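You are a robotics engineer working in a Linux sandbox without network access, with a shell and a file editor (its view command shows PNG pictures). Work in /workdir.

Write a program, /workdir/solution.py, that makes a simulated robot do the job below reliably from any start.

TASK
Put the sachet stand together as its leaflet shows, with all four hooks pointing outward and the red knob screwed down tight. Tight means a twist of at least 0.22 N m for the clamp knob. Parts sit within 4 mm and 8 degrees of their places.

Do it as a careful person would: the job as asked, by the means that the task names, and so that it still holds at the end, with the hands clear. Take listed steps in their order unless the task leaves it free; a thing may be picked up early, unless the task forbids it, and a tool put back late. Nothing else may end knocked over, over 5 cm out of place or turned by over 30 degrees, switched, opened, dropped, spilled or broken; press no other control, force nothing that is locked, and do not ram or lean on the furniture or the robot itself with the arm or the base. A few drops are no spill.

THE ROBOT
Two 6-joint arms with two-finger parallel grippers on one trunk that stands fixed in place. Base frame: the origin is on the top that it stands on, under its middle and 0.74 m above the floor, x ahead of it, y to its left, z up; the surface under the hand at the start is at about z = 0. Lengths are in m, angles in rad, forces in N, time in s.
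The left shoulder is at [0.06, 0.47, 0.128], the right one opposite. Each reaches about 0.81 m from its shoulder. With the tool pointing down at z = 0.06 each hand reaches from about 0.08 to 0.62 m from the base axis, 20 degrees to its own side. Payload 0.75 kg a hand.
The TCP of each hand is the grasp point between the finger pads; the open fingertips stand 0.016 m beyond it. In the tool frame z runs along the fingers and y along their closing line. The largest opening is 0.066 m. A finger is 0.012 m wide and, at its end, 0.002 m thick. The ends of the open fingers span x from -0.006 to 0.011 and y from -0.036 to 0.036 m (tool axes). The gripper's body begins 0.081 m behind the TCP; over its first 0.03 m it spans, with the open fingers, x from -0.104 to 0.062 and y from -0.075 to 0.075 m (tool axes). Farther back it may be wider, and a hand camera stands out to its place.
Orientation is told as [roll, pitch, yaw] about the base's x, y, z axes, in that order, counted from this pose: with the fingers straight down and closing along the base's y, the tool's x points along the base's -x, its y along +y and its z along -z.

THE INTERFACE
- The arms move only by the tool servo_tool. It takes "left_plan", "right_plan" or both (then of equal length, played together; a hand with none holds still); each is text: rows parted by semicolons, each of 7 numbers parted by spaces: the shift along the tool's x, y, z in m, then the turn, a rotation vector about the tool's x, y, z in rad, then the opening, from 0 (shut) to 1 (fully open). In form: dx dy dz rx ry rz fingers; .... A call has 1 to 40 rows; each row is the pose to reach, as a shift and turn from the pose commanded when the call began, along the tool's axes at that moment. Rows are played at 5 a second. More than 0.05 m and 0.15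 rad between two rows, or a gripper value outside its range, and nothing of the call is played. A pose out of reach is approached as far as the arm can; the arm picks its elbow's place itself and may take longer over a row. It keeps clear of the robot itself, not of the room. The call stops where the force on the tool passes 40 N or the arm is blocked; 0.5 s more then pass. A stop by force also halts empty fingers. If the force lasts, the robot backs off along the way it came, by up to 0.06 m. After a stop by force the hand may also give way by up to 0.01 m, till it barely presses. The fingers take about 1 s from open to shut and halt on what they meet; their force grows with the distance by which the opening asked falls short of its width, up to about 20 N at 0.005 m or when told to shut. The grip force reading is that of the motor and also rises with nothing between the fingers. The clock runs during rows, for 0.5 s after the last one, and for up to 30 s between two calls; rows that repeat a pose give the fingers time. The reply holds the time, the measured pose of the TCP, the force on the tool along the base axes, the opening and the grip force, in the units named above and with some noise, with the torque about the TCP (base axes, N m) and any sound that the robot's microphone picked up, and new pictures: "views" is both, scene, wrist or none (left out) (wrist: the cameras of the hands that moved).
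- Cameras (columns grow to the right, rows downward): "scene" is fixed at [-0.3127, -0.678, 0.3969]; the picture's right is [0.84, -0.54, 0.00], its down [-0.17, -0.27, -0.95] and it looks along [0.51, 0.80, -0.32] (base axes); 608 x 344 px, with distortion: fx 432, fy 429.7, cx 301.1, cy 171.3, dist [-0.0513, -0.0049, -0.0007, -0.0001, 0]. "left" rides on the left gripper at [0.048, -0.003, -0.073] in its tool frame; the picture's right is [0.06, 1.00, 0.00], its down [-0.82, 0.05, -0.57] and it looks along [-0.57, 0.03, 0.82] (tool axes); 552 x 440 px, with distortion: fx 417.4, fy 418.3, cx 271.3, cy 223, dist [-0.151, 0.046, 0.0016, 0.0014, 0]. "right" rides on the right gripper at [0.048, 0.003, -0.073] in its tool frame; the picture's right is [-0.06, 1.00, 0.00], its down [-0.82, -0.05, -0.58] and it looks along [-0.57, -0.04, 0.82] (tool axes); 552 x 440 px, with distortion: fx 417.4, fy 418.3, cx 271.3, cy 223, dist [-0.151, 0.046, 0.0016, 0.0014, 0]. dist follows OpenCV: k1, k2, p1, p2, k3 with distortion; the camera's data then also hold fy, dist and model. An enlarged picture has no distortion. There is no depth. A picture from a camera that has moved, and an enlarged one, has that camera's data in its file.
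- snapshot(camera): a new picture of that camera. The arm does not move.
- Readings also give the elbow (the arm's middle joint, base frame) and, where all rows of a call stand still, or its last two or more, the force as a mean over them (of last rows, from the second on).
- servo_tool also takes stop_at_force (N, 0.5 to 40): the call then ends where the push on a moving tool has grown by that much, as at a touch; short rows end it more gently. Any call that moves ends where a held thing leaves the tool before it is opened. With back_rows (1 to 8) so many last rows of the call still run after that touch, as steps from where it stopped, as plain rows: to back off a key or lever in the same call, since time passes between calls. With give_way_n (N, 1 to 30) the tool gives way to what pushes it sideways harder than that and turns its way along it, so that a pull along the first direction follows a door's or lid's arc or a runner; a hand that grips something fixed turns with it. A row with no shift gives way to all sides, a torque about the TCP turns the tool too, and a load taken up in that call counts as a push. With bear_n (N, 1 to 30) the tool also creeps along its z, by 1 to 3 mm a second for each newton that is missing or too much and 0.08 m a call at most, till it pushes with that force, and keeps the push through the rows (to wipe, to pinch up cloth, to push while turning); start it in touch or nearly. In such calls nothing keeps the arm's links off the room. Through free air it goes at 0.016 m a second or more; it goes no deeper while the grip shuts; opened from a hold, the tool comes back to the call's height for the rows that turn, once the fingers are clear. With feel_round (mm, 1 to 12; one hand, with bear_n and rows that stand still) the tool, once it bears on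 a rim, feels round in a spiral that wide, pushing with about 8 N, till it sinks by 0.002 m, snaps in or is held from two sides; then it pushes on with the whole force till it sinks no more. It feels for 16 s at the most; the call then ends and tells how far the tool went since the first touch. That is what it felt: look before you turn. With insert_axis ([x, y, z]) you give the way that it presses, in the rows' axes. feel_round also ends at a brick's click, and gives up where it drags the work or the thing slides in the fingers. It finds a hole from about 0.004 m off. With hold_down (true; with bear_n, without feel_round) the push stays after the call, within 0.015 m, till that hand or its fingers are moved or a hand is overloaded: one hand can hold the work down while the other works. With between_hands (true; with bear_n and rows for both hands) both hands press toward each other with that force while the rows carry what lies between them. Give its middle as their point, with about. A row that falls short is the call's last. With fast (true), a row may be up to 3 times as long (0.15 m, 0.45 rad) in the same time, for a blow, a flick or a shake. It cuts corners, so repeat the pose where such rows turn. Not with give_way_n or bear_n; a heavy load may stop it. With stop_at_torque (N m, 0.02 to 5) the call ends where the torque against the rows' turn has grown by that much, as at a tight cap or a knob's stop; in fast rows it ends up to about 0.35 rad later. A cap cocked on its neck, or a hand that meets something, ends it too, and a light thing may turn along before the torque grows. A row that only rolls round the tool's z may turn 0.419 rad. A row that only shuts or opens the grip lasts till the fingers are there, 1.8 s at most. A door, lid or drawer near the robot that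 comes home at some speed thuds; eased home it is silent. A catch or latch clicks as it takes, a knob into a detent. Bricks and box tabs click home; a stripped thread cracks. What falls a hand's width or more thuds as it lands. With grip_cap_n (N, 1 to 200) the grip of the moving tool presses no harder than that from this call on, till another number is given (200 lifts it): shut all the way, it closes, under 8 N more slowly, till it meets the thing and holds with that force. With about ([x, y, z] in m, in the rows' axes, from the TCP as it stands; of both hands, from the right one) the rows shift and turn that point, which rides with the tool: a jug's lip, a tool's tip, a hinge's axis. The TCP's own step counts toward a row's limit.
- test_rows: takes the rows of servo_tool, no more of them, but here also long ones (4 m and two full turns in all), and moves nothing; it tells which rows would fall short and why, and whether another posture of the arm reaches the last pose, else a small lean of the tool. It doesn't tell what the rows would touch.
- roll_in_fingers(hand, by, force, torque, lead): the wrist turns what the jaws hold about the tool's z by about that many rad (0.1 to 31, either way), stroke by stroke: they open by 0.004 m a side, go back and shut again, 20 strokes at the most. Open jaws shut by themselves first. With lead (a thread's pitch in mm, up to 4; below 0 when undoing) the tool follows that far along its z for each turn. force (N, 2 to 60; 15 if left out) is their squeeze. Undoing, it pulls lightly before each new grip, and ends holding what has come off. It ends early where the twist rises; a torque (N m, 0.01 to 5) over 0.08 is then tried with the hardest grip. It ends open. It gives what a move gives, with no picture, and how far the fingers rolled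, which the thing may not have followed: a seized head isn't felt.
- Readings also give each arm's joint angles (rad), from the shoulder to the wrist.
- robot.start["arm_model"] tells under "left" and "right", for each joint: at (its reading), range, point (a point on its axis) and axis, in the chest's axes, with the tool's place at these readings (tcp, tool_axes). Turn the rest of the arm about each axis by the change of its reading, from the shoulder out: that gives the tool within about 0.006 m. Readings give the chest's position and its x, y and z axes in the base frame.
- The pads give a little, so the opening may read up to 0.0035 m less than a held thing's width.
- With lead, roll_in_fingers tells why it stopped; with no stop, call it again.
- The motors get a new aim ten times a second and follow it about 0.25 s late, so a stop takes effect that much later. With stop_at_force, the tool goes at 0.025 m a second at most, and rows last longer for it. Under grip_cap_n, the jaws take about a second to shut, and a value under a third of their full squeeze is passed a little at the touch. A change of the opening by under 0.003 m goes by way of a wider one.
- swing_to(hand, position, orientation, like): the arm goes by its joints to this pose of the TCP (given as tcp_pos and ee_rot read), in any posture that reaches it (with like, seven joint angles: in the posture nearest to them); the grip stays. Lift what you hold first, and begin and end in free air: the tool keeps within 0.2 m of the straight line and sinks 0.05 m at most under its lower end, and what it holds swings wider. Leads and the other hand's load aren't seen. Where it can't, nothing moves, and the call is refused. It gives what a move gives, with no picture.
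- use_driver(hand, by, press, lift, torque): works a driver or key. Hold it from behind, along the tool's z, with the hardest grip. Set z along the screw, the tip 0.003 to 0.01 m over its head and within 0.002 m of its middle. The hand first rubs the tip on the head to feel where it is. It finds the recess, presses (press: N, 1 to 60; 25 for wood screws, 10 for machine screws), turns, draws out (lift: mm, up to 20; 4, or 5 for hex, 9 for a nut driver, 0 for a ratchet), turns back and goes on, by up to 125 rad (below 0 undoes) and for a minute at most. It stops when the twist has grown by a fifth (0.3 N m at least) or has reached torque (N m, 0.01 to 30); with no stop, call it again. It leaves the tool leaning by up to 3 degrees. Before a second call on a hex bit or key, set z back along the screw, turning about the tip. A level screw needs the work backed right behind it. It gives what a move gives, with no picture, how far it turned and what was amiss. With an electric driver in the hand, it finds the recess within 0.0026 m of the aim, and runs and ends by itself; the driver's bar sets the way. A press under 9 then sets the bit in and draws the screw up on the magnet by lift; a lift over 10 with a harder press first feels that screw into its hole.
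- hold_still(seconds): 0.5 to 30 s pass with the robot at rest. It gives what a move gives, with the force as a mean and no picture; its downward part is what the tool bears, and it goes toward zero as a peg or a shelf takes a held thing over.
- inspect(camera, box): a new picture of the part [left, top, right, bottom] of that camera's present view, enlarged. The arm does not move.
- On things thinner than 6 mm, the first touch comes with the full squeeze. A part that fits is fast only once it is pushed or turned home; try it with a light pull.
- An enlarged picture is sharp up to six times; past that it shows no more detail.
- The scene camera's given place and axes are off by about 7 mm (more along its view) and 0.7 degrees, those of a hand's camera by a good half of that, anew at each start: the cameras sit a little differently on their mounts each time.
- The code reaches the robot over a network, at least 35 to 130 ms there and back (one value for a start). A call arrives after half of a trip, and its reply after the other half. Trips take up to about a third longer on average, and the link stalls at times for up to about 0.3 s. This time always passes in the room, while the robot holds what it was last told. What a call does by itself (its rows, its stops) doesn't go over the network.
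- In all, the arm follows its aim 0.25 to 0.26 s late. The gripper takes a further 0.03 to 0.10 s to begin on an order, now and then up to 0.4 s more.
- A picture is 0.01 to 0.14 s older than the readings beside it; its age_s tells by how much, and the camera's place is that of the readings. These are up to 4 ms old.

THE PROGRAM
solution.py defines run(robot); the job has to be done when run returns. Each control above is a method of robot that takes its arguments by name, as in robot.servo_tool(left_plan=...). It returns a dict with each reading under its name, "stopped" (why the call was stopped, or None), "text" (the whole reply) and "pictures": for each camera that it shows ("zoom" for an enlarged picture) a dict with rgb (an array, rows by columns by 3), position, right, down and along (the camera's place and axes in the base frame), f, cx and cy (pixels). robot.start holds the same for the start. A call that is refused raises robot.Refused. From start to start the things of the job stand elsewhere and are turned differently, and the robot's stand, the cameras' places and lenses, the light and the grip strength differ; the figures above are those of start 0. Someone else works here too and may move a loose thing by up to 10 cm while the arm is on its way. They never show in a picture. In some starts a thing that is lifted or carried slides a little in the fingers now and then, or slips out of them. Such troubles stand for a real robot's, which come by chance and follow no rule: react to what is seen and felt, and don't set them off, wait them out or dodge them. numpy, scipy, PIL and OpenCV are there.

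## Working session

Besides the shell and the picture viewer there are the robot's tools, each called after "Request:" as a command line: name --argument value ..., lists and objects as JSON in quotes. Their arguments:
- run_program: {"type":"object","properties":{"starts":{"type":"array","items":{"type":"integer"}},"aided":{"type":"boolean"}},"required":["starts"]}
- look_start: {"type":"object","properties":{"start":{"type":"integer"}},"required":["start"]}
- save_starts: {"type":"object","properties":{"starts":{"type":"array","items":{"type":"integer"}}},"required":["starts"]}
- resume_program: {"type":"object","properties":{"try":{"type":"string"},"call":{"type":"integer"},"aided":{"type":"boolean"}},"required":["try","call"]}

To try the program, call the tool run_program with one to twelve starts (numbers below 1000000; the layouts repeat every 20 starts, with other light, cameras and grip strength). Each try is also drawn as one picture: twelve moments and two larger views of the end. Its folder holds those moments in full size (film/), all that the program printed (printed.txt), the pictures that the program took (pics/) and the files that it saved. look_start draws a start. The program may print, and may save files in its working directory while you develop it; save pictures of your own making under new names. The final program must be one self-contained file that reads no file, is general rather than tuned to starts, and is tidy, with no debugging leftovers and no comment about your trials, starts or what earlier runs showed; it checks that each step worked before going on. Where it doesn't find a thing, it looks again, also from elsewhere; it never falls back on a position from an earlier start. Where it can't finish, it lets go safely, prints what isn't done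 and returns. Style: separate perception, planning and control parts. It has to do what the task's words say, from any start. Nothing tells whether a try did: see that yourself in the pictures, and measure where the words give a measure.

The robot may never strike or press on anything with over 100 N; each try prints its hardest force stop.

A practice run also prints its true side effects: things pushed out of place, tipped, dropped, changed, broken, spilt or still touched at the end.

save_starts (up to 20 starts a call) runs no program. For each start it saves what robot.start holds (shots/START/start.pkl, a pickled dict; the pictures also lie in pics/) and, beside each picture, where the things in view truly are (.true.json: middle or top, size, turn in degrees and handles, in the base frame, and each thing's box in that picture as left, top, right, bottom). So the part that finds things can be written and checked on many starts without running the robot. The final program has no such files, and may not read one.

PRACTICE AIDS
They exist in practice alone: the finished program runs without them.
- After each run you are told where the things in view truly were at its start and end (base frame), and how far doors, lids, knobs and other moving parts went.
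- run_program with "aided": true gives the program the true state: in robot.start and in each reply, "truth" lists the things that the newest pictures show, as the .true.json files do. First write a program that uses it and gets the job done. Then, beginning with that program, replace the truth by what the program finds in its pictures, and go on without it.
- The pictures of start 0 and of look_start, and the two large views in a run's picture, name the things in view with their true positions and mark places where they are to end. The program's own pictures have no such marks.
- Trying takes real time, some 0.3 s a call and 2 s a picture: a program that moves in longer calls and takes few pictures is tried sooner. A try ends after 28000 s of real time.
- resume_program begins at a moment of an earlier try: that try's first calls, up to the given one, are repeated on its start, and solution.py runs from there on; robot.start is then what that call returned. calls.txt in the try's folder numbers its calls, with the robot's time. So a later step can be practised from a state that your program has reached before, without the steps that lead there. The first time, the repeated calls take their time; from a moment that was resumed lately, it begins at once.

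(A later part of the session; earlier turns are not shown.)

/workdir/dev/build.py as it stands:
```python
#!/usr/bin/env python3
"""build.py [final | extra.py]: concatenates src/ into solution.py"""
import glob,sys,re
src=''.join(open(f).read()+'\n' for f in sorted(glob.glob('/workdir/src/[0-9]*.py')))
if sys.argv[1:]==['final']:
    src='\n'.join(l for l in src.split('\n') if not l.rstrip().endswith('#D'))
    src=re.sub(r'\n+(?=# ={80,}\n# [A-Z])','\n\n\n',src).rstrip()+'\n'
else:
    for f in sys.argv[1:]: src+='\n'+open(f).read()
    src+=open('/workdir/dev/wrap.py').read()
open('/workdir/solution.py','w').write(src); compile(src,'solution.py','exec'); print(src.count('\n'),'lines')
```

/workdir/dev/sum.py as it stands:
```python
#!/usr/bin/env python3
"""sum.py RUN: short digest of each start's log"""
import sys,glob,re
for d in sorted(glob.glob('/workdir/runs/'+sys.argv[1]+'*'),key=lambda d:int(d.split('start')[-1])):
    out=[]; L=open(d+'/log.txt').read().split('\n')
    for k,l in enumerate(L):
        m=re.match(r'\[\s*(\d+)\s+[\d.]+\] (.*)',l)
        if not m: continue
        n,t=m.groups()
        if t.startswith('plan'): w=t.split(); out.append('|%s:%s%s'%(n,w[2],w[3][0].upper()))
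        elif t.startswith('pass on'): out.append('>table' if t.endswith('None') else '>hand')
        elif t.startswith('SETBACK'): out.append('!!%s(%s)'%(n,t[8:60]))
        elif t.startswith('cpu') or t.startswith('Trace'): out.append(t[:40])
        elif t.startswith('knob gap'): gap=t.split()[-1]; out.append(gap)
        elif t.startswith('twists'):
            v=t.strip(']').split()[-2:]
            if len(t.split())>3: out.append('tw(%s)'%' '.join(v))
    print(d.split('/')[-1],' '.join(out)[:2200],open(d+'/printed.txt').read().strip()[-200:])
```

```bash
cd /workdir && python3 dev/sum.py 026
```

```text
026_start40 |41:postL !!59(the post has left the hand) |59:postL |104:hubL !!123(the left arm stopped: stopped in row 8 (left hand): ) |142:hubL !!159(the hub has left the hand) |159:hubL |201:knobR 6.6 5.6 4.5 3.4 2.4 1.3 tw(0.21 0.41) 0.0 |338:hookL |387:hookR |438:hookR |486:hookR cpu 351 s, pictures 218 
026_start41 |41:postL |99:hubL |144:knobR 6.5 5.4 4.3 3.2 2.1 1.1 tw(0.32 0.46) 0.0 |292:hookR >hand |369:hookL |416:hookR |463:hookR cpu 387 s, pictures 203 
026_start42 |41:postL |86:hubL |129:knobL 6.5 5.5 4.5 3.3 2.3 1.1 tw(0.3 0.46) 0.1 |282:hookR >table |309:hookL !!317(the left hand is far from where it should be) |318:hookR |365:hookR !!369(the hook is not where it was) |375:hookR >hand |455:hookR >hand |525:hookR cpu 383 s, pictures 227 
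026_start44 |41:postL |86:hubL |130:knobR 6.5 5.4 4.3 3.1 2.2 1.1 tw(0.28 0.45) -0.0 |273:hookR |314:hookR |380:hookR |433:hookR cpu 367 s, pictures 200 
026_start47 |41:postL |85:hubL |129:knobL >hand 6.5 5.5 4.5 3.3 2.3 1.1 tw(0.34 0.47) -0.0 |299:hookR |342:hookR >hand |421:hookR >hand |489:hookR >table |516:hookL >hand cpu 366 s, pictures 232 
026_start48 |41:postL |158:hubL |206:knobL 6.4 5.4 4.3 3.2 2.1 1.0 tw(0.32 0.49) 0.1 |392:hookR |440:hookR |515:hookR !!527(the fingers missed the hook) |528:hookR >hand |614:hookR !!620(the hook is not where it was) |626:hookR !!634(the hook is not where it was) |641:hookR >table |668:hookR cpu 567 s, pictures 276 
026_start49 |41:postL |96:hubL |141:knobL >table |167:knobR 6.8 5.3 4.2 3.2 2.1 1.1 tw(0.33 0.44) 0.4 |308:hookL |355:hookL |400:hookR |459:hookR cpu 363 s, pictures 201 
026_start52 |41:postL |87:hubL |141:knobL >table |167:knobR !!177(the knob is not where it was) |178:knobR 6.4 5.3 4.2 3.2 2.1 1.0 tw(0.25 0.4) -0.0 |356:hookL |409:hookL |458:hookR |517:hookR cpu 363 s, pictures 226 
026_start53 |41:postL |116:hubL |164:knobL 6.5 5.5 4.5 3.3 2.2 1.1 tw(0.24 0.43) 0.1 |306:hookR |352:hookR |408:hookR |453:hookR cpu 342 s, pictures 207 
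026_start54 |41:postL |86:hubL |127:knobL 6.6 5.6 4.6 3.6 2.4 1.3 tw(0.28 0.42) 0.4 |268:hookR |311:hookL |365:hookR |424:hookR cpu 389 s, pictures 192 
026_start55 |41:postL |88:hubL |133:knobL >hand 6.6 5.7 4.6 3.4 2.4 1.2 tw(0.29 0.47) 0.1 |304:hookR |348:hookR >hand |413:hookR |464:hookR cpu 356 s, pictures 204 
026_start56 |41:postL |105:hubL |152:knobL 6.5 5.5 4.3 3.2 2.1 1.0 tw(0.21 0.43) 0.1 |315:hookR !!319(the hook is not where it was) |325:hookR >hand |408:hookR |464:hookR |508:hookR cpu 409 s, pictures 230 
```

```bash
cd /workdir && python3 dev/build.py final && python3 dev/lint.py; wc -l solution.py; ls runs | tail -20
```

```text
2354 lines
2354 solution.py
021_start31
021_start37
021_start38
021_start39
022_start26
023_start26
024_start26
025_start26
026_start40
026_start41
026_start42
026_start44
026_start47
026_start48
026_start49
026_start52
026_start53
026_start54
026_start55
026_start56
```

```bash
cd /workdir && sed -n 1,420p solution.py
```

```text
"""Assemble the sachet stand in the leaflet's order: the post into the foot, the hub, the clamp knob, four hooks.

Models      shapes of the parts, kinematics of the arms, and the World, which holds all that is known
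Perception  fits those shapes to the edges in pictures, to calibrate the robot and to find and follow the parts
Planning    chooses hands, grasps, hand-overs and free ways
Control     drives an arm to a pose despite its soft joints
The job     takes the steps, checks each by eye or by feel, and recovers from setbacks

Poses are 4 x 4 frames in the base frame, in m and rad, unless something else is said.
"""

import collections
import contextlib
import copy
import functools
import itertools

import cv2
import numpy as np
from scipy.optimize import linprog
from scipy.spatial import ConvexHull
from scipy.spatial.transform import Rotation


class Setback(Exception):
    """A step did not work out, but may be tried again."""


class Impasse(Exception):
    """The job cannot go on."""


# ======================================================================================
# Models: geometry
# ======================================================================================

MM = 1e-3
DEG = np.pi / 180
X, Y, Z = np.eye(3)
IDENTITY = np.eye(4)
RANDOM = np.random.default_rng(0)
DOWN = np.diag([-1.0, 1.0, -1.0])  # tool axes with the fingers straight down


def pose(rotation=np.eye(3), position=(0, 0, 0)):
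    frame = IDENTITY.copy()
    frame[:3, :3], frame[:3, 3] = rotation, position
    return frame


def shift(*position):
    return pose(position=np.ravel(position))


def turn(axis, angle):
    """Pure rotation about an axis through the origin."""
    return pose(cv2.Rodrigues(np.asarray(axis, float) * angle)[0])


def rotations(vectors):
    """Rotation matrices for a stack of rotation vectors."""
    return Rotation.from_rotvec(vectors.reshape(-1, 3)).as_matrix().reshape(*vectors.shape, 3)


def inv(frame):
    return pose(frame[:3, :3].T, -frame[:3, :3].T @ frame[:3, 3])


def apply(frame, points):
    return np.asarray(points) @ frame[:3, :3].T + frame[:3, 3]


def twist_of(frame):
    """Shift and rotation vector of a frame, as six numbers."""
    return np.r_[frame[:3, 3], Rotation.from_matrix(frame[:3, :3]).as_rotvec()]


def frame_of(twist):
    return pose(cv2.Rodrigues(np.asarray(twist[3:], float))[0], twist[:3])


def blend(start, end, share):
    return start @ frame_of(twist_of(inv(start) @ end) * share)


def unit(vector):
    return vector / np.maximum(np.linalg.norm(vector, axis=-1, keepdims=True), 1e-12)


def cross_matrix(v):
    return np.array([[0, -v[2], v[1]], [v[2], 0, -v[0]], [-v[1], v[0], 0]])


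def adjoint(frame):
    rotation = frame[:3, :3]
    return np.block([[rotation, cross_matrix(frame[:3, 3]) @ rotation], [np.zeros((3, 3)), rotation]])


def angle_between(a, b):
    return np.arccos(np.clip((unit(a) * unit(b)).sum(-1), -1, 1))


def aligning(a, b):
    """Smallest rotation that takes direction a to direction b."""
    return turn(unit(np.cross(a, b)), angle_between(a, b))


def heading(vector):
    return np.arctan2(vector[1], vector[0])


def distance(a, b):
    return np.linalg.norm(a[:3, 3] - b[:3, 3])


def spread(mm, degrees):
    """Standard deviations of a pose; each argument is one number or one per axis."""
    return np.r_[np.broadcast_to(mm, 3) * MM, np.broadcast_to(degrees, 3) * DEG]


# ======================================================================================
# Models: shapes as unions of convex solids, measured in mm
# ======================================================================================

PLAIN, YELLOW, RED, WOOD, WIRE = range(5)  # paints, which tell how an outline is recognised


class Solid:
    """Convex hull of some points, with its face planes and its edges, which may be rounded off."""

    def __init__(self, points, paint=PLAIN, rounding=0.0):
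        self.points = np.asarray(points, float) * MM
        hull = ConvexHull(self.points.copy())
        self.planes = np.unique(hull.equations.round(7), axis=0)
        self.centre = self.points.mean(0)
        self.radius = np.linalg.norm(self.points - self.centre, axis=1).max()
        for point in self.points if rounding else ():
            normals = self.planes[np.abs(self.planes @ np.r_[point, 1]) < 1e-6, :3]
            point -= np.linalg.lstsq(normals, np.full(len(normals), rounding * MM), rcond=None)[0]
        self.edges = []  # end, end, normal, normal, is a crease, paint, rounding
        probes = []
        for face, (corners, neighbours) in enumerate(zip(hull.simplices, hull.neighbors)):
            for k, other in enumerate(neighbours):
                n, m = hull.equations[face, :3], hull.equations[other, :3]
                if other > face and n @ m < 1 - 1e-6:
                    self.edges.append((*np.delete(corners, k), n, m, n @ m < 0.64, paint, rounding * MM))
                    ends = hull.points[np.delete(corners, k)]
                    probes.append(np.linspace(*ends, int(np.linalg.norm(ends[1] - ends[0]) / (4 * MM)) + 2))
        probes = np.vstack(probes)
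        cell = max(2.5 * MM, self.radius / 12)
        self.probes = probes[np.unique(np.floor(probes / cell), axis=0, return_index=True)[1]]

    def gap(self, points):
        """Lower bound of the distance from points to the solid; negative inside."""
        return (points @ self.planes[:, :3].T + self.planes[:, 3]).max(-1)

    def hides(self, eye, points, margin):
        """Which points lie behind the solid, grown by margin, when seen from eye."""
        rays = points - eye
        lengths = np.linalg.norm(rays, axis=1)
        miss = np.linalg.norm(np.cross(rays, self.centre - eye), axis=1) / lengths
        hidden = miss < self.radius + 3 * abs(margin)
        slope = rays[hidden] @ self.planes[:, :3].T
        slope[np.abs(slope) < 1e-12] = 1e-12
        crossing = (margin - self.planes[:, :3] @ eye - self.planes[:, 3]) / slope
        enter = np.where(slope < 0, crossing, 0).max(1)
        leave = np.where(slope > 0, crossing, np.inf).min(1)
        hidden[hidden] = (enter < leave) & (enter < 1 - 0.3 * MM / lengths[hidden])
        return hidden


class Rim:
    """Line that shows from one side, such as the mouth of a hole in a flat face."""

    def __init__(self, points, normal=Z, closed=True):
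        self.points = np.asarray(points, float) * MM
        count = len(self.points)
        self.edges = [(k, (k + 1) % count, normal, normal, True, PLAIN, 0.0) for k in range(count - (not closed))]


class Shape:
    def __init__(self, solids, rims=()):
        self.solids = solids
        pieces = [*solids, *rims]
        self.points = np.vstack([piece.points for piece in pieces])
        self.centre = (self.points.min(0) + self.points.max(0)) / 2
        self.radius = np.linalg.norm(self.points - self.centre, axis=1).max()
        self.probes = np.vstack([self.points, *(solid.probes for solid in solids)])
        first = np.cumsum([0] + [len(piece.points) for piece in pieces])
        rows = [(first[k] + e[0], first[k] + e[1], *e[2:], k) for k, piece in enumerate(pieces) for e in piece.edges]
        (self.tail, self.head, self.left, self.right,
         self.crease, self.paint, self.rounding, self.owner) = map(np.array, zip(*rows))


class Body:
    """A rigid thing with a pose and a margin of doubt around it; one without a shape is a camera."""

    def __init__(self, shape, frame, margin=0.0):
        self.shape, self.frame, self.margin = shape, frame, margin

    @property
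    def centre(self):
        return apply(self.frame, self.shape.centre)

    def move(self, change):
        self.frame = self.frame @ frame_of(change)

    def moved(self, motion):
        """A copy that is carried by a motion in the base frame."""
        return Body(self.shape, motion @ self.frame, self.margin)


def rectangle(length, width, z, x=0.0, y=0.0):
    return [(x + i * length / 2, y + j * width / 2, z) for i, j in ((1, 1), (-1, 1), (-1, -1), (1, -1))]


def circle(radius, z, sides=24):
    angles = np.arange(sides) * 2 * np.pi / sides
    return [(radius * np.cos(a), radius * np.sin(a), z) for a in angles]


def box(length, width, bottom, top, x=0.0, y=0.0):
    return rectangle(length, width, bottom, x, y) + rectangle(length, width, top, x, y)


def rod(start, end, radius):
    tilt = aligning(Z, np.subtract(end, start))
    ring = apply(tilt, circle(radius, 0, 12))
    return np.vstack([ring + start, ring + end])


def ball(centre, radius):
    rings = [circle(radius * np.cos(a), radius * np.sin(a), 12) for a in np.linspace(-75, 75, 6) * DEG]
    return np.vstack(rings) + centre


# ======================================================================================
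# Models: the kit and its surroundings
# ======================================================================================

BOARD_HEIGHT = 9 * MM
FLOOR_MARGIN = -1.3 * MM  # fingertips may come down on the table and on the board
BOARD_HALF = np.array([150, 250]) * MM
FOOT_RADIUS = 85 * MM
FOOT_HEIGHT = 14 * MM
SOCKET_FLOOR = 16 * MM
SOCKET_TOP = 47.7 * MM
POST_SHOULDER = 134.5 * MM
POST_LENGTH = 165 * MM
HUB_HALF = 8 * MM
SLOT_RADIUS = 29 * MM
TAB_LENGTH = 15 * MM
THREAD_PITCH = 1.25 * MM
THREAD_LENGTH = 7.6 * MM  # how far the knob goes down from where its thread catches
POST_HOLDER = shift(85 * MM, 130 * MM, 0)
HOOK_HOLDERS = [(-105 + 65 * k, -139.7) for k in range(4)]
QUARTERS = [turn(Z, k * np.pi / 2) for k in range(4)]


class Kind:
    """A sort of thing.

    It can rest in its stances, each with a cost for its wobble, and looks the same after a turn by period about z.
    Its twins are other poses that are easily mistaken for it, and its paint, if it has one, betrays it from afar.
    """

    def __init__(self, name, shape, stances, period=360, paint=PLAIN, balance=None, wobbles=(0,), twins=()):
        self.name, self.shape, self.stances, self.period, self.paint = name, shape, stances, period * DEG, paint
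        self.wobbles, self.twins = np.array(wobbles, float), [IDENTITY, *twins]
        self.balance = shape.centre if balance is None else np.multiply(balance, MM)


def stance(height, axis=X, degrees=0):
    return shift(0, 0, height * MM) @ turn(axis, degrees * DEG)


def lobed(z):
    angles = (np.arange(8)[:, None] * 45 + (-7, 0, 7)).ravel() * DEG
    return [(r * np.cos(a), r * np.sin(a), z) for a, r in zip(angles, itertools.cycle((17.6, 18.1, 17.6)))]


def hub_holes(z):
    holes = [rectangle(11.8, 11.8, z)] + [apply(quarter, rectangle(12.85, 5.8, z, 29)) for quarter in QUARTERS]
    return [Rim(hole, Z * np.sign(z)) for hole in holes]


BOARD = Kind(
    "board",
    Shape([Solid(box(299.5, 499.5, -9, 0), WOOD, 0.5), Solid(box(27, 27, 0.1, 25, 85, 130), PLAIN, 0.5),
           *(Solid(box(16, 23, 0.1, 16.3, *place), PLAIN, 0.4) for place in HOOK_HOLDERS)],
          [Rim(rectangle(6, 13, 16.3, *place)) for place in HOOK_HOLDERS]),
    [stance(9)])
LEAFLET = Kind(
    "leaflet",
    Shape([Solid(rectangle(1, 420, 4, -95.5) + rectangle(1, 420, 260, 52) + rectangle(1, 1, 0, 52))]),
    [stance(0)])
FOOT = Kind(
    "foot",
    Shape([Solid(circle(85, 0, 96) + circle(85, 13.6, 96), RED, 4.5), Solid(box(28.3, 28.3, 15, 47.7), PLAIN, 0.5)],
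          [Rim(rectangle(20.2, 20.2, 47.7))]),
    [stance(0)], period=90)
POST = Kind(
    "post",
    Shape([Solid(box(16, 16, 0, 134.5), PLAIN, 0.4), Solid(box(11, 11, 134.5, 144.5) + rectangle(7.5, 7.5, 149)),
           Solid(circle(3.8, 149, 16) + circle(3.8, 163.5, 16) + circle(2.9, 165, 16))]),
    [stance(8, Y, 90), stance(0)], wobbles=(0, 5), twins=[shift(POST_SHOULDER * Z) @ turn(X, np.pi)])
HUB = Kind(
    "hub",
    Shape([Solid(box(82, 24, -8, 8), PLAIN, 0.5), Solid(box(24, 82, -8, 8), PLAIN, 0.5)], hub_holes(8) + hub_holes(-8)),
    [stance(8)], period=90)
KNOB = Kind(
    "knob",
    Shape([Solid(lobed(29.2) + lobed(45) + circle(9, 48, 12), RED), Solid(circle(10.8, 0) + circle(10.8, 29.2))]),
    [stance(0), stance(47.5, X, 180), stance(14, Y, 78) @ shift(0, 0, -16 * MM)], paint=RED, wobbles=(0, 0, 8))
HOOK = Kind(
    "hook",
    Shape([Solid(box(20, 14, 0, 22), YELLOW, 1.8),
           Solid(box(11.6, 5, -12.4, 0) + rectangle(7.6, 3, -15.2), YELLOW, 0.3),
           Solid(rod((8, 0, 8), (79, 0, 8), 2), WIRE), Solid(rod((79, 0, 8), (92, 0, 22.5), 2), WIRE),
           Solid(ball((92, 0, 22.5), 3.8), YELLOW)]),
    [stance(7, X, 90), stance(7, X, -90), stance(15.7, Y, 15.6), stance(16.3), stance(22, X, 180)],
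    paint=YELLOW, balance=(9, 0, 8), wobbles=(0, 0, 3, np.inf, 3))

TABLE = Body(Shape([Solid(box(2000, 2000, -200, 0))]), np.eye(4), FLOOR_MARGIN)
WALL = Body(Shape([Solid(box(200, 2000, 0, 1000, 780))]), IDENTITY)
TRUNK_BASE = Body(Shape([Solid(circle(49, 0, 48) + circle(49, 51, 48))]), np.eye(4))
POLE = Solid(rod((6, 0, 70), (-200, 0, 700), 17))
TRUNK = Body(Shape([Solid(circle(43, 51) + circle(30, 105)), POLE]), IDENTITY, 4 * MM)
TRUNK_ZONE = Body(Shape([POLE]), IDENTITY, 22 * MM)  # the robot does not let its arms come nearer


class Part(Body):
    """A thing of the job. Once built in, it has a parent and its proper pose in the parent's axes."""

    def __init__(self, kind):
        super().__init__(kind.shape, None, FLOOR_MARGIN if kind is BOARD else 0.0)
        self.kind = kind
        self.parent = self.seat = None
        self.first_seen = None  # a body that stays where the part was in the first views
        self.searches = 0  # how often it has been looked for since it was last in hand


# ======================================================================================
# Models: kinematics and shape of the arms
# ======================================================================================

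UPPER_ARM = np.array([0.0595, 0, 0.3])
FOREARM = 0.3
HAND_LENGTH = 0.2
REACH = 0.6025  # from the shoulder to the wrist, with the elbow just short of straight
JOINT_AXES = (Z, Y, Y, Z, Y, Z)
LINKS = [shift(link) for link in (0 * Z, UPPER_ARM, FOREARM * Z, 0 * Z, 0 * Z, HAND_LENGTH * Z)]
LOWEST = np.array([-2.9, -1.7, 0.3, -2.9, 0.25, -2.98])
HIGHEST = np.array([2.9, 1.15, 2.9, 2.9, 2.15, 2.98])
FULL_OPENING = 0.066
EMPTY_OPENING = 0.6 * MM  # shut fingers that read less hold nothing
FINGERTIP = np.array([3.5, 0, 16]) * MM  # middle of the fingers' ends in the tool's axes


def finger_shape(side):
    inner = [(-1.7, 0, 16), (8.7, 0, 16), (-22.5, 4.5, -42), (29.5, 4.5, -42), (-16, 5, -81), (23, 5, -81)]
    outer = [(-1.2, 2, 16), (8.2, 2, 16), (-11.5, 22, -42), (18.5, 22, -42), (-16, 22, -81), (23, 22, -81)]
    return Shape([Solid(np.multiply(inner + outer, (1, side, 1)))])


def fingertip_outline(opening):
    """What a hand's camera sees of the ends of its own fingers."""
    line = np.array([(-11.16, 2.3, -14), (-1.72, 0, 16), (8.69, 0, 16), (15.07, 12, -14)]) + Y * opening / 2 / MM
    return Shape([], [Rim(line * (1, side, 1), -Z, closed=False) for side in (1, -1)])


FINGERS = {side: finger_shape(side) for side in (1, -1)}
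HOUSING = Shape([Solid(box(78, 150, -111, -81) + box(62, 90, -111, -81, 31)), Solid(box(84, 56, -150, -81, -70)),
                 Solid(box(70, 80, -225, -111))])
CAMERA_CASE = Shape([Solid(box(30, 40, -90, -64, 50))])
FOREARM_SHAPE = Shape([Solid(rod((0, 0, -20), (0, 0, 300), 34))])
UPPER_ARM_SHAPE = Shape([Solid(rod((0, 0, 0), (0, 0, 315), 30)), Solid(circle(55, -40) + circle(55, 50))])


class Offsets:
    """How far each joint truly lies from its reading."""

    def __init__(self):
        self.angles = np.zeros(6)

    def move(self, change):
        self.angles = self.angles + change


class Hand:
    """What is known of one arm. Joint angles are always as read; poses are true unless they are called nominal."""

    def __init__(self, side, start):
        self.side = side
        mirror = -1 if side == "left" else 1
        self.signs = np.array([mirror, 1, 1, mirror, 1, mirror])
        self.shoulder = np.array([0.06, -0.47 * mirror, 0.128])
        self.offsets = Offsets()
        self.fix = IDENTITY  # further correction, in the base frame, that holds near the present posture
        self.load = self.grasp = self.grip = None  # the part held, the grasp used, the part's pose in the tool's axes
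        self.attempts = 0  # to take the load further with this hold
        self.read(start)
        self.nominal_mount = inv(self.nominal_tool(self.q)) @ camera_frame(start["pictures"][side])
        self.mount = Body(None, self.nominal_mount)

    def read(self, reply):
        rotation = Rotation.from_euler("xyz", reply[f"{self.side}_ee_rot"]).as_matrix() @ DOWN
        self.opening = reply[f"{self.side}_opening"]
        self.twist = -rotation[:, 2] @ reply[f"{self.side}_wrist_torque"]  # against a clockwise roll
        self.follow(pose(rotation, reply[f"{self.side}_tcp_pos"]))

    def follow(self, nominal_tool):
        self.q = self.nominal_joints(nominal_tool)
        self.correct(self.fix)

    def correct(self, fix):
        self.fix = fix
        self.tool = self.tool_at(self.q)
        if self.load:
            self.load.frame = self.tool @ self.grip
```

Request:
run_program --starts '[100,101,102,103,104,105,106,107,108,109,110,111]' --aided false

```text
start 100: the program ran to its end; ended at 847 s after 519 calls; force stops 0; side effects: none; picture: runs/027_start100/film.png
truly, at the start (base frame, m): stand foot middle [0.164, 0.015, 0.033], turned -90.0 degrees; square post middle [0.294, 0.145, 0.092], turned -90.0 degrees; cross hub middle [0.119, 0.192, 0.017], turned 177.0 degrees; display hook middle [0.104, -0.168, 0.029], turned -90.0 degrees; display hook middle [-0.005, -0.199, 0.007], turned -139.0 degrees; display hook middle [0.259, -0.141, 0.016], turned -107.0 degrees; display hook middle [0.289, -0.029, 0.016], turned 40.0 degrees; clamp knob middle [0.296, -0.074, 0.033], turned -74.0 degrees; stand leaflet middle [0.483, -0.012, 0.133], turned -89.0 degrees; stand kit board middle [0.209, 0.015, 0.017], turned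 -90.0 degrees; yellow duster middle [0.264, 0.485, 0.014]; red dishcloth middle [0.298, -0.464, 0.019]
truly, at the end (base frame, m): stand foot middle [0.164, 0.015, 0.033], turned -90.0 degrees; square post middle [0.164, 0.015, 0.108], turned -89.0 degrees; cross hub middle [0.164, 0.015, 0.168], turned 179.0 degrees; display hook middle [0.093, 0.015, 0.18], turned -180.0 degrees; display hook middle [0.236, 0.014, 0.18], turned -1.0 degrees; display hook middle [0.163, -0.056, 0.18], turned -91.0 degrees; display hook middle [0.165, 0.086, 0.18], turned 88.0 degrees; clamp knob middle [0.164, 0.015, 0.199], turned 60.0 degrees; red dishcloth middle [0.298, -0.464, 0.019]; yellow duster middle [0.264, 0.485, 0.014]; stand kit board middle [0.209, 0.015, 0.017], turned -90.0 degrees; stand leaflet middle [0.483, -0.012, 0.133], turned -89.0 degrees

start 101: the program ran to its end; ended at 1058 s after 639 calls; force stops 0; side effects: none; picture: runs/027_start101/film.png
truly, at the start (base frame, m): stand foot middle [0.257, -0.013, 0.033], turned -90.0 degrees; square post middle [0.388, 0.116, 0.092], turned -90.0 degrees; cross hub middle [0.273, 0.246, 0.015], turned 66.0 degrees; display hook middle [0.266, -0.235, 0.016], turned 86.0 degrees; display hook middle [0.417, -0.264, 0.011], turned 113.0 degrees; display hook middle [0.236, -0.13, 0.016], turned -178.0 degrees; display hook middle [0.225, -0.254, 0.012], turned 78.0 degrees; clamp knob middle [0.412, -0.087, 0.033], turned 61.0 degrees; stand kit board middle [0.302, -0.014, 0.017], turned -90.0 degrees; stand leaflet middle [0.579, -0.035, 0.133], turned -90.0 degrees; red dishcloth middle [0.398, -0.514, 0.019]
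truly, at the end (base frame, m): stand foot middle [0.257, -0.013, 0.033], turned -90.0 degrees; square post middle [0.257, -0.014, 0.108], turned 180.0 degrees; cross hub middle [0.257, -0.013, 0.168], turned -3.0 degrees; display hook middle [0.254, -0.085, 0.18], turned -93.0 degrees; display hook middle [0.186, -0.01, 0.18], turned 177.0 degrees; display hook middle [0.329, -0.016, 0.18], turned -1.0 degrees; display hook middle [0.261, 0.058, 0.18], turned 87.0 degrees; clamp knob middle [0.257, -0.014, 0.199], turned -174.0 degrees; yellow duster middle [0.364, 0.435, 0.014]; red dishcloth middle [0.398, -0.514, 0.019]; stand kit board middle [0.302, -0.014, 0.017], turned -90.0 degrees

start 102: the program ran to its end; ended at 780 s after 512 calls; force stops 0; side effects: none; picture: runs/027_start102/film.png
truly, at the start (base frame, m): stand foot middle [0.201, -0.018, 0.033], turned -45.0 degrees; square post middle [0.389, 0.099, 0.092], turned -89.0 degrees; cross hub middle [0.22, 0.173, 0.017], turned -51.0 degrees; display hook middle [0.179, -0.241, 0.012], turned 11.0 degrees; display hook middle [0.173, -0.197, 0.016], turned 158.0 degrees; display hook middle [0.337, -0.259, 0.016], turned 174.0 degrees; display hook middle [0.377, -0.215, 0.016], turned -7.0 degrees; clamp knob middle [0.383, 0.217, 0.033], turned -25.0 degrees; stand kit board middle [0.307, -0.033, 0.017], turned -89.0 degrees; stand leaflet middle [0.577, -0.009, 0.133], turned -90.0 degrees; red dishcloth middle [0.398, -0.514, 0.019]; yellow duster middle [0.365, 0.435, 0.014]
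truly, at the end (base frame, m): stand foot middle [0.201, -0.018, 0.033], turned -45.0 degrees; square post middle [0.202, -0.017, 0.108], turned -45.0 degrees; cross hub middle [0.202, -0.017, 0.168], turned -45.0 degrees; display hook middle [0.252, -0.068, 0.18], turned -45.0 degrees; display hook middle [0.252, 0.034, 0.18], turned 46.0 degrees; display hook middle [0.15, 0.033, 0.18], turned 136.0 degrees; display hook middle [0.151, -0.068, 0.18], turned -134.0 degrees; clamp knob middle [0.202, -0.017, 0.199], turned 89.0 degrees; yellow duster middle [0.365, 0.435, 0.014]; red dishcloth middle [0.398, -0.514, 0.019]; stand kit board middle [0.307, -0.033, 0.017], turned -89.0 degrees

start 103: the program ran to its end; ended at 825 s after 503 calls; force stops 0; side effects: none; picture: runs/027_start103/film.png
truly, at the start (base frame, m): stand foot middle [0.264, -0.035, 0.033], turned -90.0 degrees; square post middle [0.394, 0.095, 0.092], turned -90.0 degrees; cross hub middle [0.197, 0.169, 0.017], turned -162.0 degrees; display hook middle [0.213, -0.283, 0.011], turned 104.0 degrees; display hook middle [0.127, -0.142, 0.007], turned 84.0 degrees; display hook middle [0.369, -0.265, 0.016], turned -60.0 degrees; display hook middle [0.406, -0.05, 0.016], turned 17.0 degrees; clamp knob middle [0.409, 0.001, 0.033], turned 175.0 degrees; stand kit board middle [0.309, -0.035, 0.017], turned -90.0 degrees; stand leaflet middle [0.585, -0.017, 0.133], turned -89.0 degrees; red dishcloth middle [0.398, -0.514, 0.019]; yellow duster middle [0.365, 0.435, 0.014]
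truly, at the end (base frame, m): stand foot middle [0.265, -0.037, 0.033], turned -93.0 degrees; square post middle [0.266, -0.037, 0.108], turned 178.0 degrees; cross hub middle [0.266, -0.038, 0.168], turned 176.0 degrees; display hook middle [0.261, -0.109, 0.18], turned -94.0 degrees; display hook middle [0.337, -0.043, 0.18], turned -4.0 degrees; display hook middle [0.195, -0.033, 0.18], turned 176.0 degrees; display hook middle [0.27, 0.034, 0.18], turned 87.0 degrees; clamp knob middle [0.266, -0.037, 0.199], turned -55.0 degrees; yellow duster middle [0.365, 0.435, 0.014]; red dishcloth middle [0.398, -0.514, 0.019]; stand kit board middle [0.309, -0.035, 0.017], turned -90.0 degrees

start 104: the program ran to its end; ended at 905 s after 556 calls; force stops 0; side effects: none; picture: runs/027_start104/film.png
truly, at the start (base frame, m): stand foot middle [0.264, -0.035, 0.033], turned -90.0 degrees; square post middle [0.394, 0.095, 0.092], turned -90.0 degrees; cross hub middle [0.182, 0.174, 0.017], turned -75.0 degrees; display hook middle [0.325, -0.151, 0.016], turned -163.0 degrees; display hook middle [0.084, -0.174, 0.007], turned 179.0 degrees; display hook middle [0.345, -0.279, 0.016], turned -167.0 degrees; display hook middle [0.375, -0.069, 0.016], turned -96.0 degrees; clamp knob middle [0.431, -0.134, 0.033], turned 74.0 degrees; stand kit board middle [0.309, -0.035, 0.017], turned -90.0 degrees; stand leaflet middle [0.575, -0.048, 0.133], turned -91.0 degrees; yellow duster middle [0.364, 0.435, 0.014]; red dishcloth middle [0.398, -0.514, 0.019]
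truly, at the end (base frame, m): stand foot middle [0.264, -0.035, 0.033], turned -90.0 degrees; square post middle [0.264, -0.035, 0.108], turned -179.0 degrees; cross hub middle [0.264, -0.035, 0.168], turned -91.0 degrees; display hook middle [0.192, -0.033, 0.18], turned 179.0 degrees; display hook middle [0.336, -0.037, 0.18], turned -2.0 degrees; display hook middle [0.266, 0.037, 0.18], turned 88.0 degrees; display hook middle [0.262, -0.106, 0.18], turned -91.0 degrees; clamp knob middle [0.264, -0.035, 0.199], turned -130.0 degrees; yellow duster middle [0.364, 0.435, 0.014]; red dishcloth middle [0.398, -0.514, 0.019]; stand kit board middle [0.309, -0.035, 0.017], turned -90.0 degrees

start 105: the program ran to its end; ended at 966 s after 548 calls; force stops 0; side effects: none; picture: runs/027_start105/film.png
truly, at the start (base frame, m): stand foot middle [0.212, -0.058, 0.033], turned -90.0 degrees; square post middle [0.343, 0.071, 0.092], turned -90.0 degrees; cross hub middle [0.197, 0.099, 0.017], turned 110.0 degrees; display hook middle [0.251, -0.283, 0.016], turned -168.0 degrees; display hook middle [0.371, 0.004, 0.016], turned -114.0 degrees; display hook middle [0.183, -0.193, 0.016], turned 107.0 degrees; display hook middle [0.105, -0.267, 0.016], turned 117.0 degrees; clamp knob middle [0.024, 0.146, 0.024], turned -151.0 degrees; stand leaflet middle [0.526, -0.023, 0.133], turned -90.0 degrees; stand kit board middle [0.257, -0.059, 0.017], turned -90.0 degrees; red dishcloth middle [0.348, -0.514, 0.019]; yellow duster middle [0.314, 0.435, 0.014]
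truly, at the end (base frame, m): stand foot middle [0.212, -0.058, 0.033], turned -90.0 degrees; square post middle [0.212, -0.058, 0.108], turned -90.0 degrees; cross hub middle [0.212, -0.058, 0.168], turned 88.0 degrees; display hook middle [0.21, -0.129, 0.18], turned -92.0 degrees; display hook middle [0.284, -0.06, 0.18], turned -2.0 degrees; display hook middle [0.141, -0.055, 0.18], turned 178.0 degrees; display hook middle [0.215, 0.014, 0.18], turned 88.0 degrees; clamp knob middle [0.212, -0.058, 0.199], turned 99.0 degrees; yellow duster middle [0.314, 0.435, 0.014]; red dishcloth middle [0.348, -0.514, 0.019]; stand kit board middle [0.257, -0.059, 0.017], turned -90.0 degrees

start 106: the program ran to its end; ended at 945 s after 605 calls; force stops 0; side effects: none; picture: runs/027_start106/film.png
truly, at the start (base frame, m): stand foot middle [0.314, 0.015, 0.033], turned -90.0 degrees; square post middle [0.444, 0.145, 0.092], turned -90.0 degrees; cross hub middle [0.316, 0.233, 0.017], turned -105.0 degrees; display hook middle [0.418, -0.097, 0.016], turned -174.0 degrees; display hook middle [0.437, -0.199, 0.016], turned -145.0 degrees; display hook middle [0.439, 0.055, 0.016], turned -59.0 degrees; display hook middle [0.161, -0.218, 0.007], turned -112.0 degrees; clamp knob middle [0.492, 0.134, 0.033], turned 20.0 degrees; stand kit board middle [0.359, 0.015, 0.017], turned -90.0 degrees; stand leaflet middle [0.629, 0.015, 0.133], turned -90.0 degrees; yellow duster middle [0.415, 0.485, 0.014]; red dishcloth middle [0.448, -0.464, 0.019]
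truly, at the end (base frame, m): stand foot middle [0.314, 0.015, 0.033], turned -90.0 degrees; square post middle [0.314, 0.015, 0.108], turned -90.0 degrees; cross hub middle [0.314, 0.015, 0.168], turned -178.0 degrees; display hook middle [0.243, 0.012, 0.18], turned -178.0 degrees; display hook middle [0.311, 0.086, 0.18], turned 93.0 degrees; display hook middle [0.386, 0.019, 0.18], turned 3.0 degrees; display hook middle [0.317, -0.057, 0.18], turned -88.0 degrees; clamp knob middle [0.314, 0.015, 0.199], turned 52.0 degrees; yellow duster middle [0.415, 0.485, 0.014]; red dishcloth middle [0.448, -0.464, 0.019]

start 107: the program ran to its end; ended at 1145 s after 713 calls; force stops 3, the hardest at 43 N; side effects: none; picture: runs/027_start107/film.png
truly, at the start (base frame, m): stand foot middle [0.215, -0.003, 0.033], turned -54.0 degrees; square post middle [0.394, 0.095, 0.092], turned -90.0 degrees; cross hub middle [0.269, 0.186, 0.017], turned 52.0 degrees; display hook middle [0.214, -0.265, 0.014], turned 82.0 degrees; display hook middle [0.435, -0.159, 0.016], turned 82.0 degrees; display hook middle [0.339, -0.244, 0.016], turned -104.0 degrees; display hook middle [0.159, -0.262, 0.01], turned -82.0 degrees; clamp knob middle [0.417, 0.279, 0.024], turned -97.0 degrees; stand kit board middle [0.309, -0.035, 0.017], turned -90.0 degrees; stand leaflet middle [0.579, -0.035, 0.133], turned -90.0 degrees; yellow duster middle [0.364, 0.435, 0.014]
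truly, at the end (base frame, m): stand foot middle [0.216, -0.001, 0.033], turned -54.0 degrees; square post middle [0.216, -0.001, 0.108], turned -53.0 degrees; cross hub middle [0.216, -0.001, 0.168], turned 35.0 degrees; display hook middle [0.257, -0.06, 0.18], turned -55.0 degrees; display hook middle [0.274, 0.04, 0.18], turned 35.0 degrees; display hook middle [0.158, -0.042, 0.18], turned -145.0 degrees; display hook middle [0.175, 0.057, 0.18], turned 125.0 degrees; clamp knob middle [0.216, -0.001, 0.199], turned 53.0 degrees; yellow duster middle [0.364, 0.435, 0.014]; red dishcloth middle [0.398, -0.514, 0.019]; stand kit board middle [0.31, -0.033, 0.017], turned -90.0 degrees

start 108: the program ran to its end; ended at 958 s after 572 calls; force stops 0; side effects: none; picture: runs/027_start108/film.png
truly, at the start (base frame, m): stand foot middle [0.204, -0.033, 0.033], turned 109.0 degrees; square post middle [0.294, 0.095, 0.092], turned -90.0 degrees; cross hub middle [0.126, 0.217, 0.017], turned -124.0 degrees; display hook middle [0.236, -0.236, 0.016], turned 20.0 degrees; display hook middle [0.038, -0.18, 0.007], turned -79.0 degrees; display hook middle [0.361, -0.112, 0.016], turned -91.0 degrees; clamp knob middle [0.29, 0.276, 0.024], turned -54.0 degrees; stand leaflet middle [0.479, -0.035, 0.133], turned -90.0 degrees; stand kit board middle [0.209, -0.035, 0.017], turned -90.0 degrees; yellow duster middle [0.265, 0.435, 0.014]; red dishcloth middle [0.298, -0.514, 0.019]
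truly, at the end (base frame, m): stand foot middle [0.204, -0.033, 0.033], turned 109.0 degrees; square post middle [0.204, -0.033, 0.108], turned 19.0 degrees; cross hub middle [0.204, -0.033, 0.168], turned 108.0 degrees; display hook middle [0.182, 0.035, 0.18], turned 108.0 degrees; display hook middle [0.236, -0.236, 0.016], turned 20.0 degrees; display hook middle [0.227, -0.101, 0.18], turned -72.0 degrees; display hook middle [0.136, -0.055, 0.18], turned -162.0 degrees; clamp knob middle [0.204, -0.033, 0.199], turned 87.0 degrees; yellow duster middle [0.265, 0.435, 0.014]; red dishcloth middle [0.298, -0.514, 0.019]; stand kit board middle [0.209, -0.035, 0.017], turned -90.0 degrees; stand leaflet middle [0.479, -0.035, 0.133], turned -90.0 degrees
Giving up: a hook cannot be found.
Not done: hook not in place.

start 109: the program ran to its end; ended at 935 s after 564 calls; force stops 0; side effects: none; picture: runs/027_start109/film.png
truly, at the start (base frame, m): stand foot middle [0.255, -0.056, 0.033], turned -91.0 degrees; square post middle [0.386, 0.073, 0.092], turned -91.0 degrees; cross hub middle [0.282, 0.232, 0.013], turned 88.0 degrees; display hook middle [0.223, -0.222, 0.016], turned -95.0 degrees; display hook middle [0.337, 0.095, 0.016], turned -127.0 degrees; display hook middle [0.437, -0.002, 0.016], turned -22.0 degrees; display hook middle [0.373, -0.311, 0.011], turned 138.0 degrees; clamp knob middle [0.431, 0.055, 0.033], turned -35.0 degrees; stand kit board middle [0.3, -0.056, 0.017], turned -91.0 degrees; stand leaflet middle [0.569, -0.059, 0.133], turned -91.0 degrees; yellow duster middle [0.365, 0.435, 0.014]; red dishcloth middle [0.398, -0.514, 0.019]
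truly, at the end (base frame, m): stand foot middle [0.255, -0.056, 0.033], turned -91.0 degrees; square post middle [0.255, -0.055, 0.108], turned 179.0 degrees; cross hub middle [0.255, -0.056, 0.168], turned -92.0 degrees; display hook middle [0.252, -0.127, 0.18], turned -92.0 degrees; display hook middle [0.255, 0.016, 0.18], turned 92.0 degrees; display hook middle [0.326, -0.059, 0.18], turned -3.0 degrees; display hook middle [0.184, -0.053, 0.18], turned 178.0 degrees; clamp knob middle [0.255, -0.055, 0.199], turned -53.0 degrees; yellow duster middle [0.365, 0.435, 0.014]; red dishcloth middle [0.398, -0.514, 0.019]; stand kit board middle [0.3, -0.056, 0.017], turned -91.0 degrees

start 110: the program ran to its end; ended at 803 s after 508 calls; force stops 0; side effects: none; picture: runs/027_start110/film.png
truly, at the start (base frame, m): stand foot middle [0.269, -0.068, 0.033], turned 0.0 degrees; square post middle [0.394, 0.095, 0.092], turned -90.0 degrees; cross hub middle [0.22, 0.195, 0.017], turned 81.0 degrees; display hook middle [0.271, -0.259, 0.016], turned -111.0 degrees; display hook middle [0.091, -0.211, 0.007], turned -129.0 degrees; display hook middle [0.334, -0.218, 0.029], turned -90.0 degrees; display hook middle [0.439, -0.136, 0.019], turned -135.0 degrees; clamp knob middle [0.428, 0.201, 0.033], turned 100.0 degrees; stand kit board middle [0.309, -0.035, 0.017], turned -90.0 degrees; stand leaflet middle [0.579, -0.035, 0.133], turned -90.0 degrees; red dishcloth middle [0.398, -0.514, 0.019]; yellow duster middle [0.365, 0.435, 0.014]
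truly, at the end (base frame, m): stand foot middle [0.269, -0.068, 0.033], turned 0.0 degrees; square post middle [0.269, -0.068, 0.108], turned -90.0 degrees; cross hub middle [0.269, -0.068, 0.168], turned 179.0 degrees; display hook middle [0.198, -0.066, 0.18], turned 179.0 degrees; display hook middle [0.27, 0.003, 0.18], turned 90.0 degrees; display hook middle [0.34, -0.07, 0.18], turned -2.0 degrees; display hook middle [0.267, -0.139, 0.18], turned -92.0 degrees; clamp knob middle [0.269, -0.068, 0.199], turned 179.0 degrees; yellow duster middle [0.365, 0.435, 0.014]; red dishcloth middle [0.398, -0.514, 0.019]; stand kit board middle [0.309, -0.035, 0.017], turned -90.0 degrees

start 111: the program ran to its end; ended at 912 s after 536 calls; force stops 0; side effects: none; picture: runs/027_start111/film.png
truly, at the start (base frame, m): stand foot middle [0.263, -0.033, 0.033], turned -90.0 degrees; square post middle [0.393, 0.097, 0.092], turned -90.0 degrees; cross hub middle [0.233, 0.235, 0.014], turned 152.0 degrees; display hook middle [0.305, 0.129, 0.016], turned -147.0 degrees; display hook middle [0.417, -0.181, 0.016], turned -99.0 degrees; display hook middle [0.31, -0.253, 0.016], turned -84.0 degrees; display hook middle [0.193, -0.246, 0.016], turned 114.0 degrees; clamp knob middle [0.426, -0.043, 0.033], turned 98.0 degrees; stand kit board middle [0.308, -0.033, 0.017], turned -90.0 degrees; stand leaflet middle [0.579, -0.035, 0.133], turned -90.0 degrees; yellow duster middle [0.365, 0.435, 0.014]; red dishcloth middle [0.398, -0.514, 0.019]
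truly, at the end (base frame, m): stand foot middle [0.263, -0.033, 0.033], turned -90.0 degrees; square post middle [0.263, -0.033, 0.108], turned -178.0 degrees; cross hub middle [0.263, -0.033, 0.168], turned 91.0 degrees; display hook middle [0.334, -0.031, 0.18], turned 2.0 degrees; display hook middle [0.261, 0.039, 0.18], turned 92.0 degrees; display hook middle [0.192, -0.035, 0.18], turned -179.0 degrees; display hook middle [0.264, -0.104, 0.18], turned -89.0 degrees; clamp knob middle [0.263, -0.033, 0.199], turned -139.0 degrees; yellow duster middle [0.365, 0.435, 0.014]; red dishcloth middle [0.398, -0.514, 0.019]; stand kit board middle [0.308, -0.033, 0.017], turned -90.0 degrees
```

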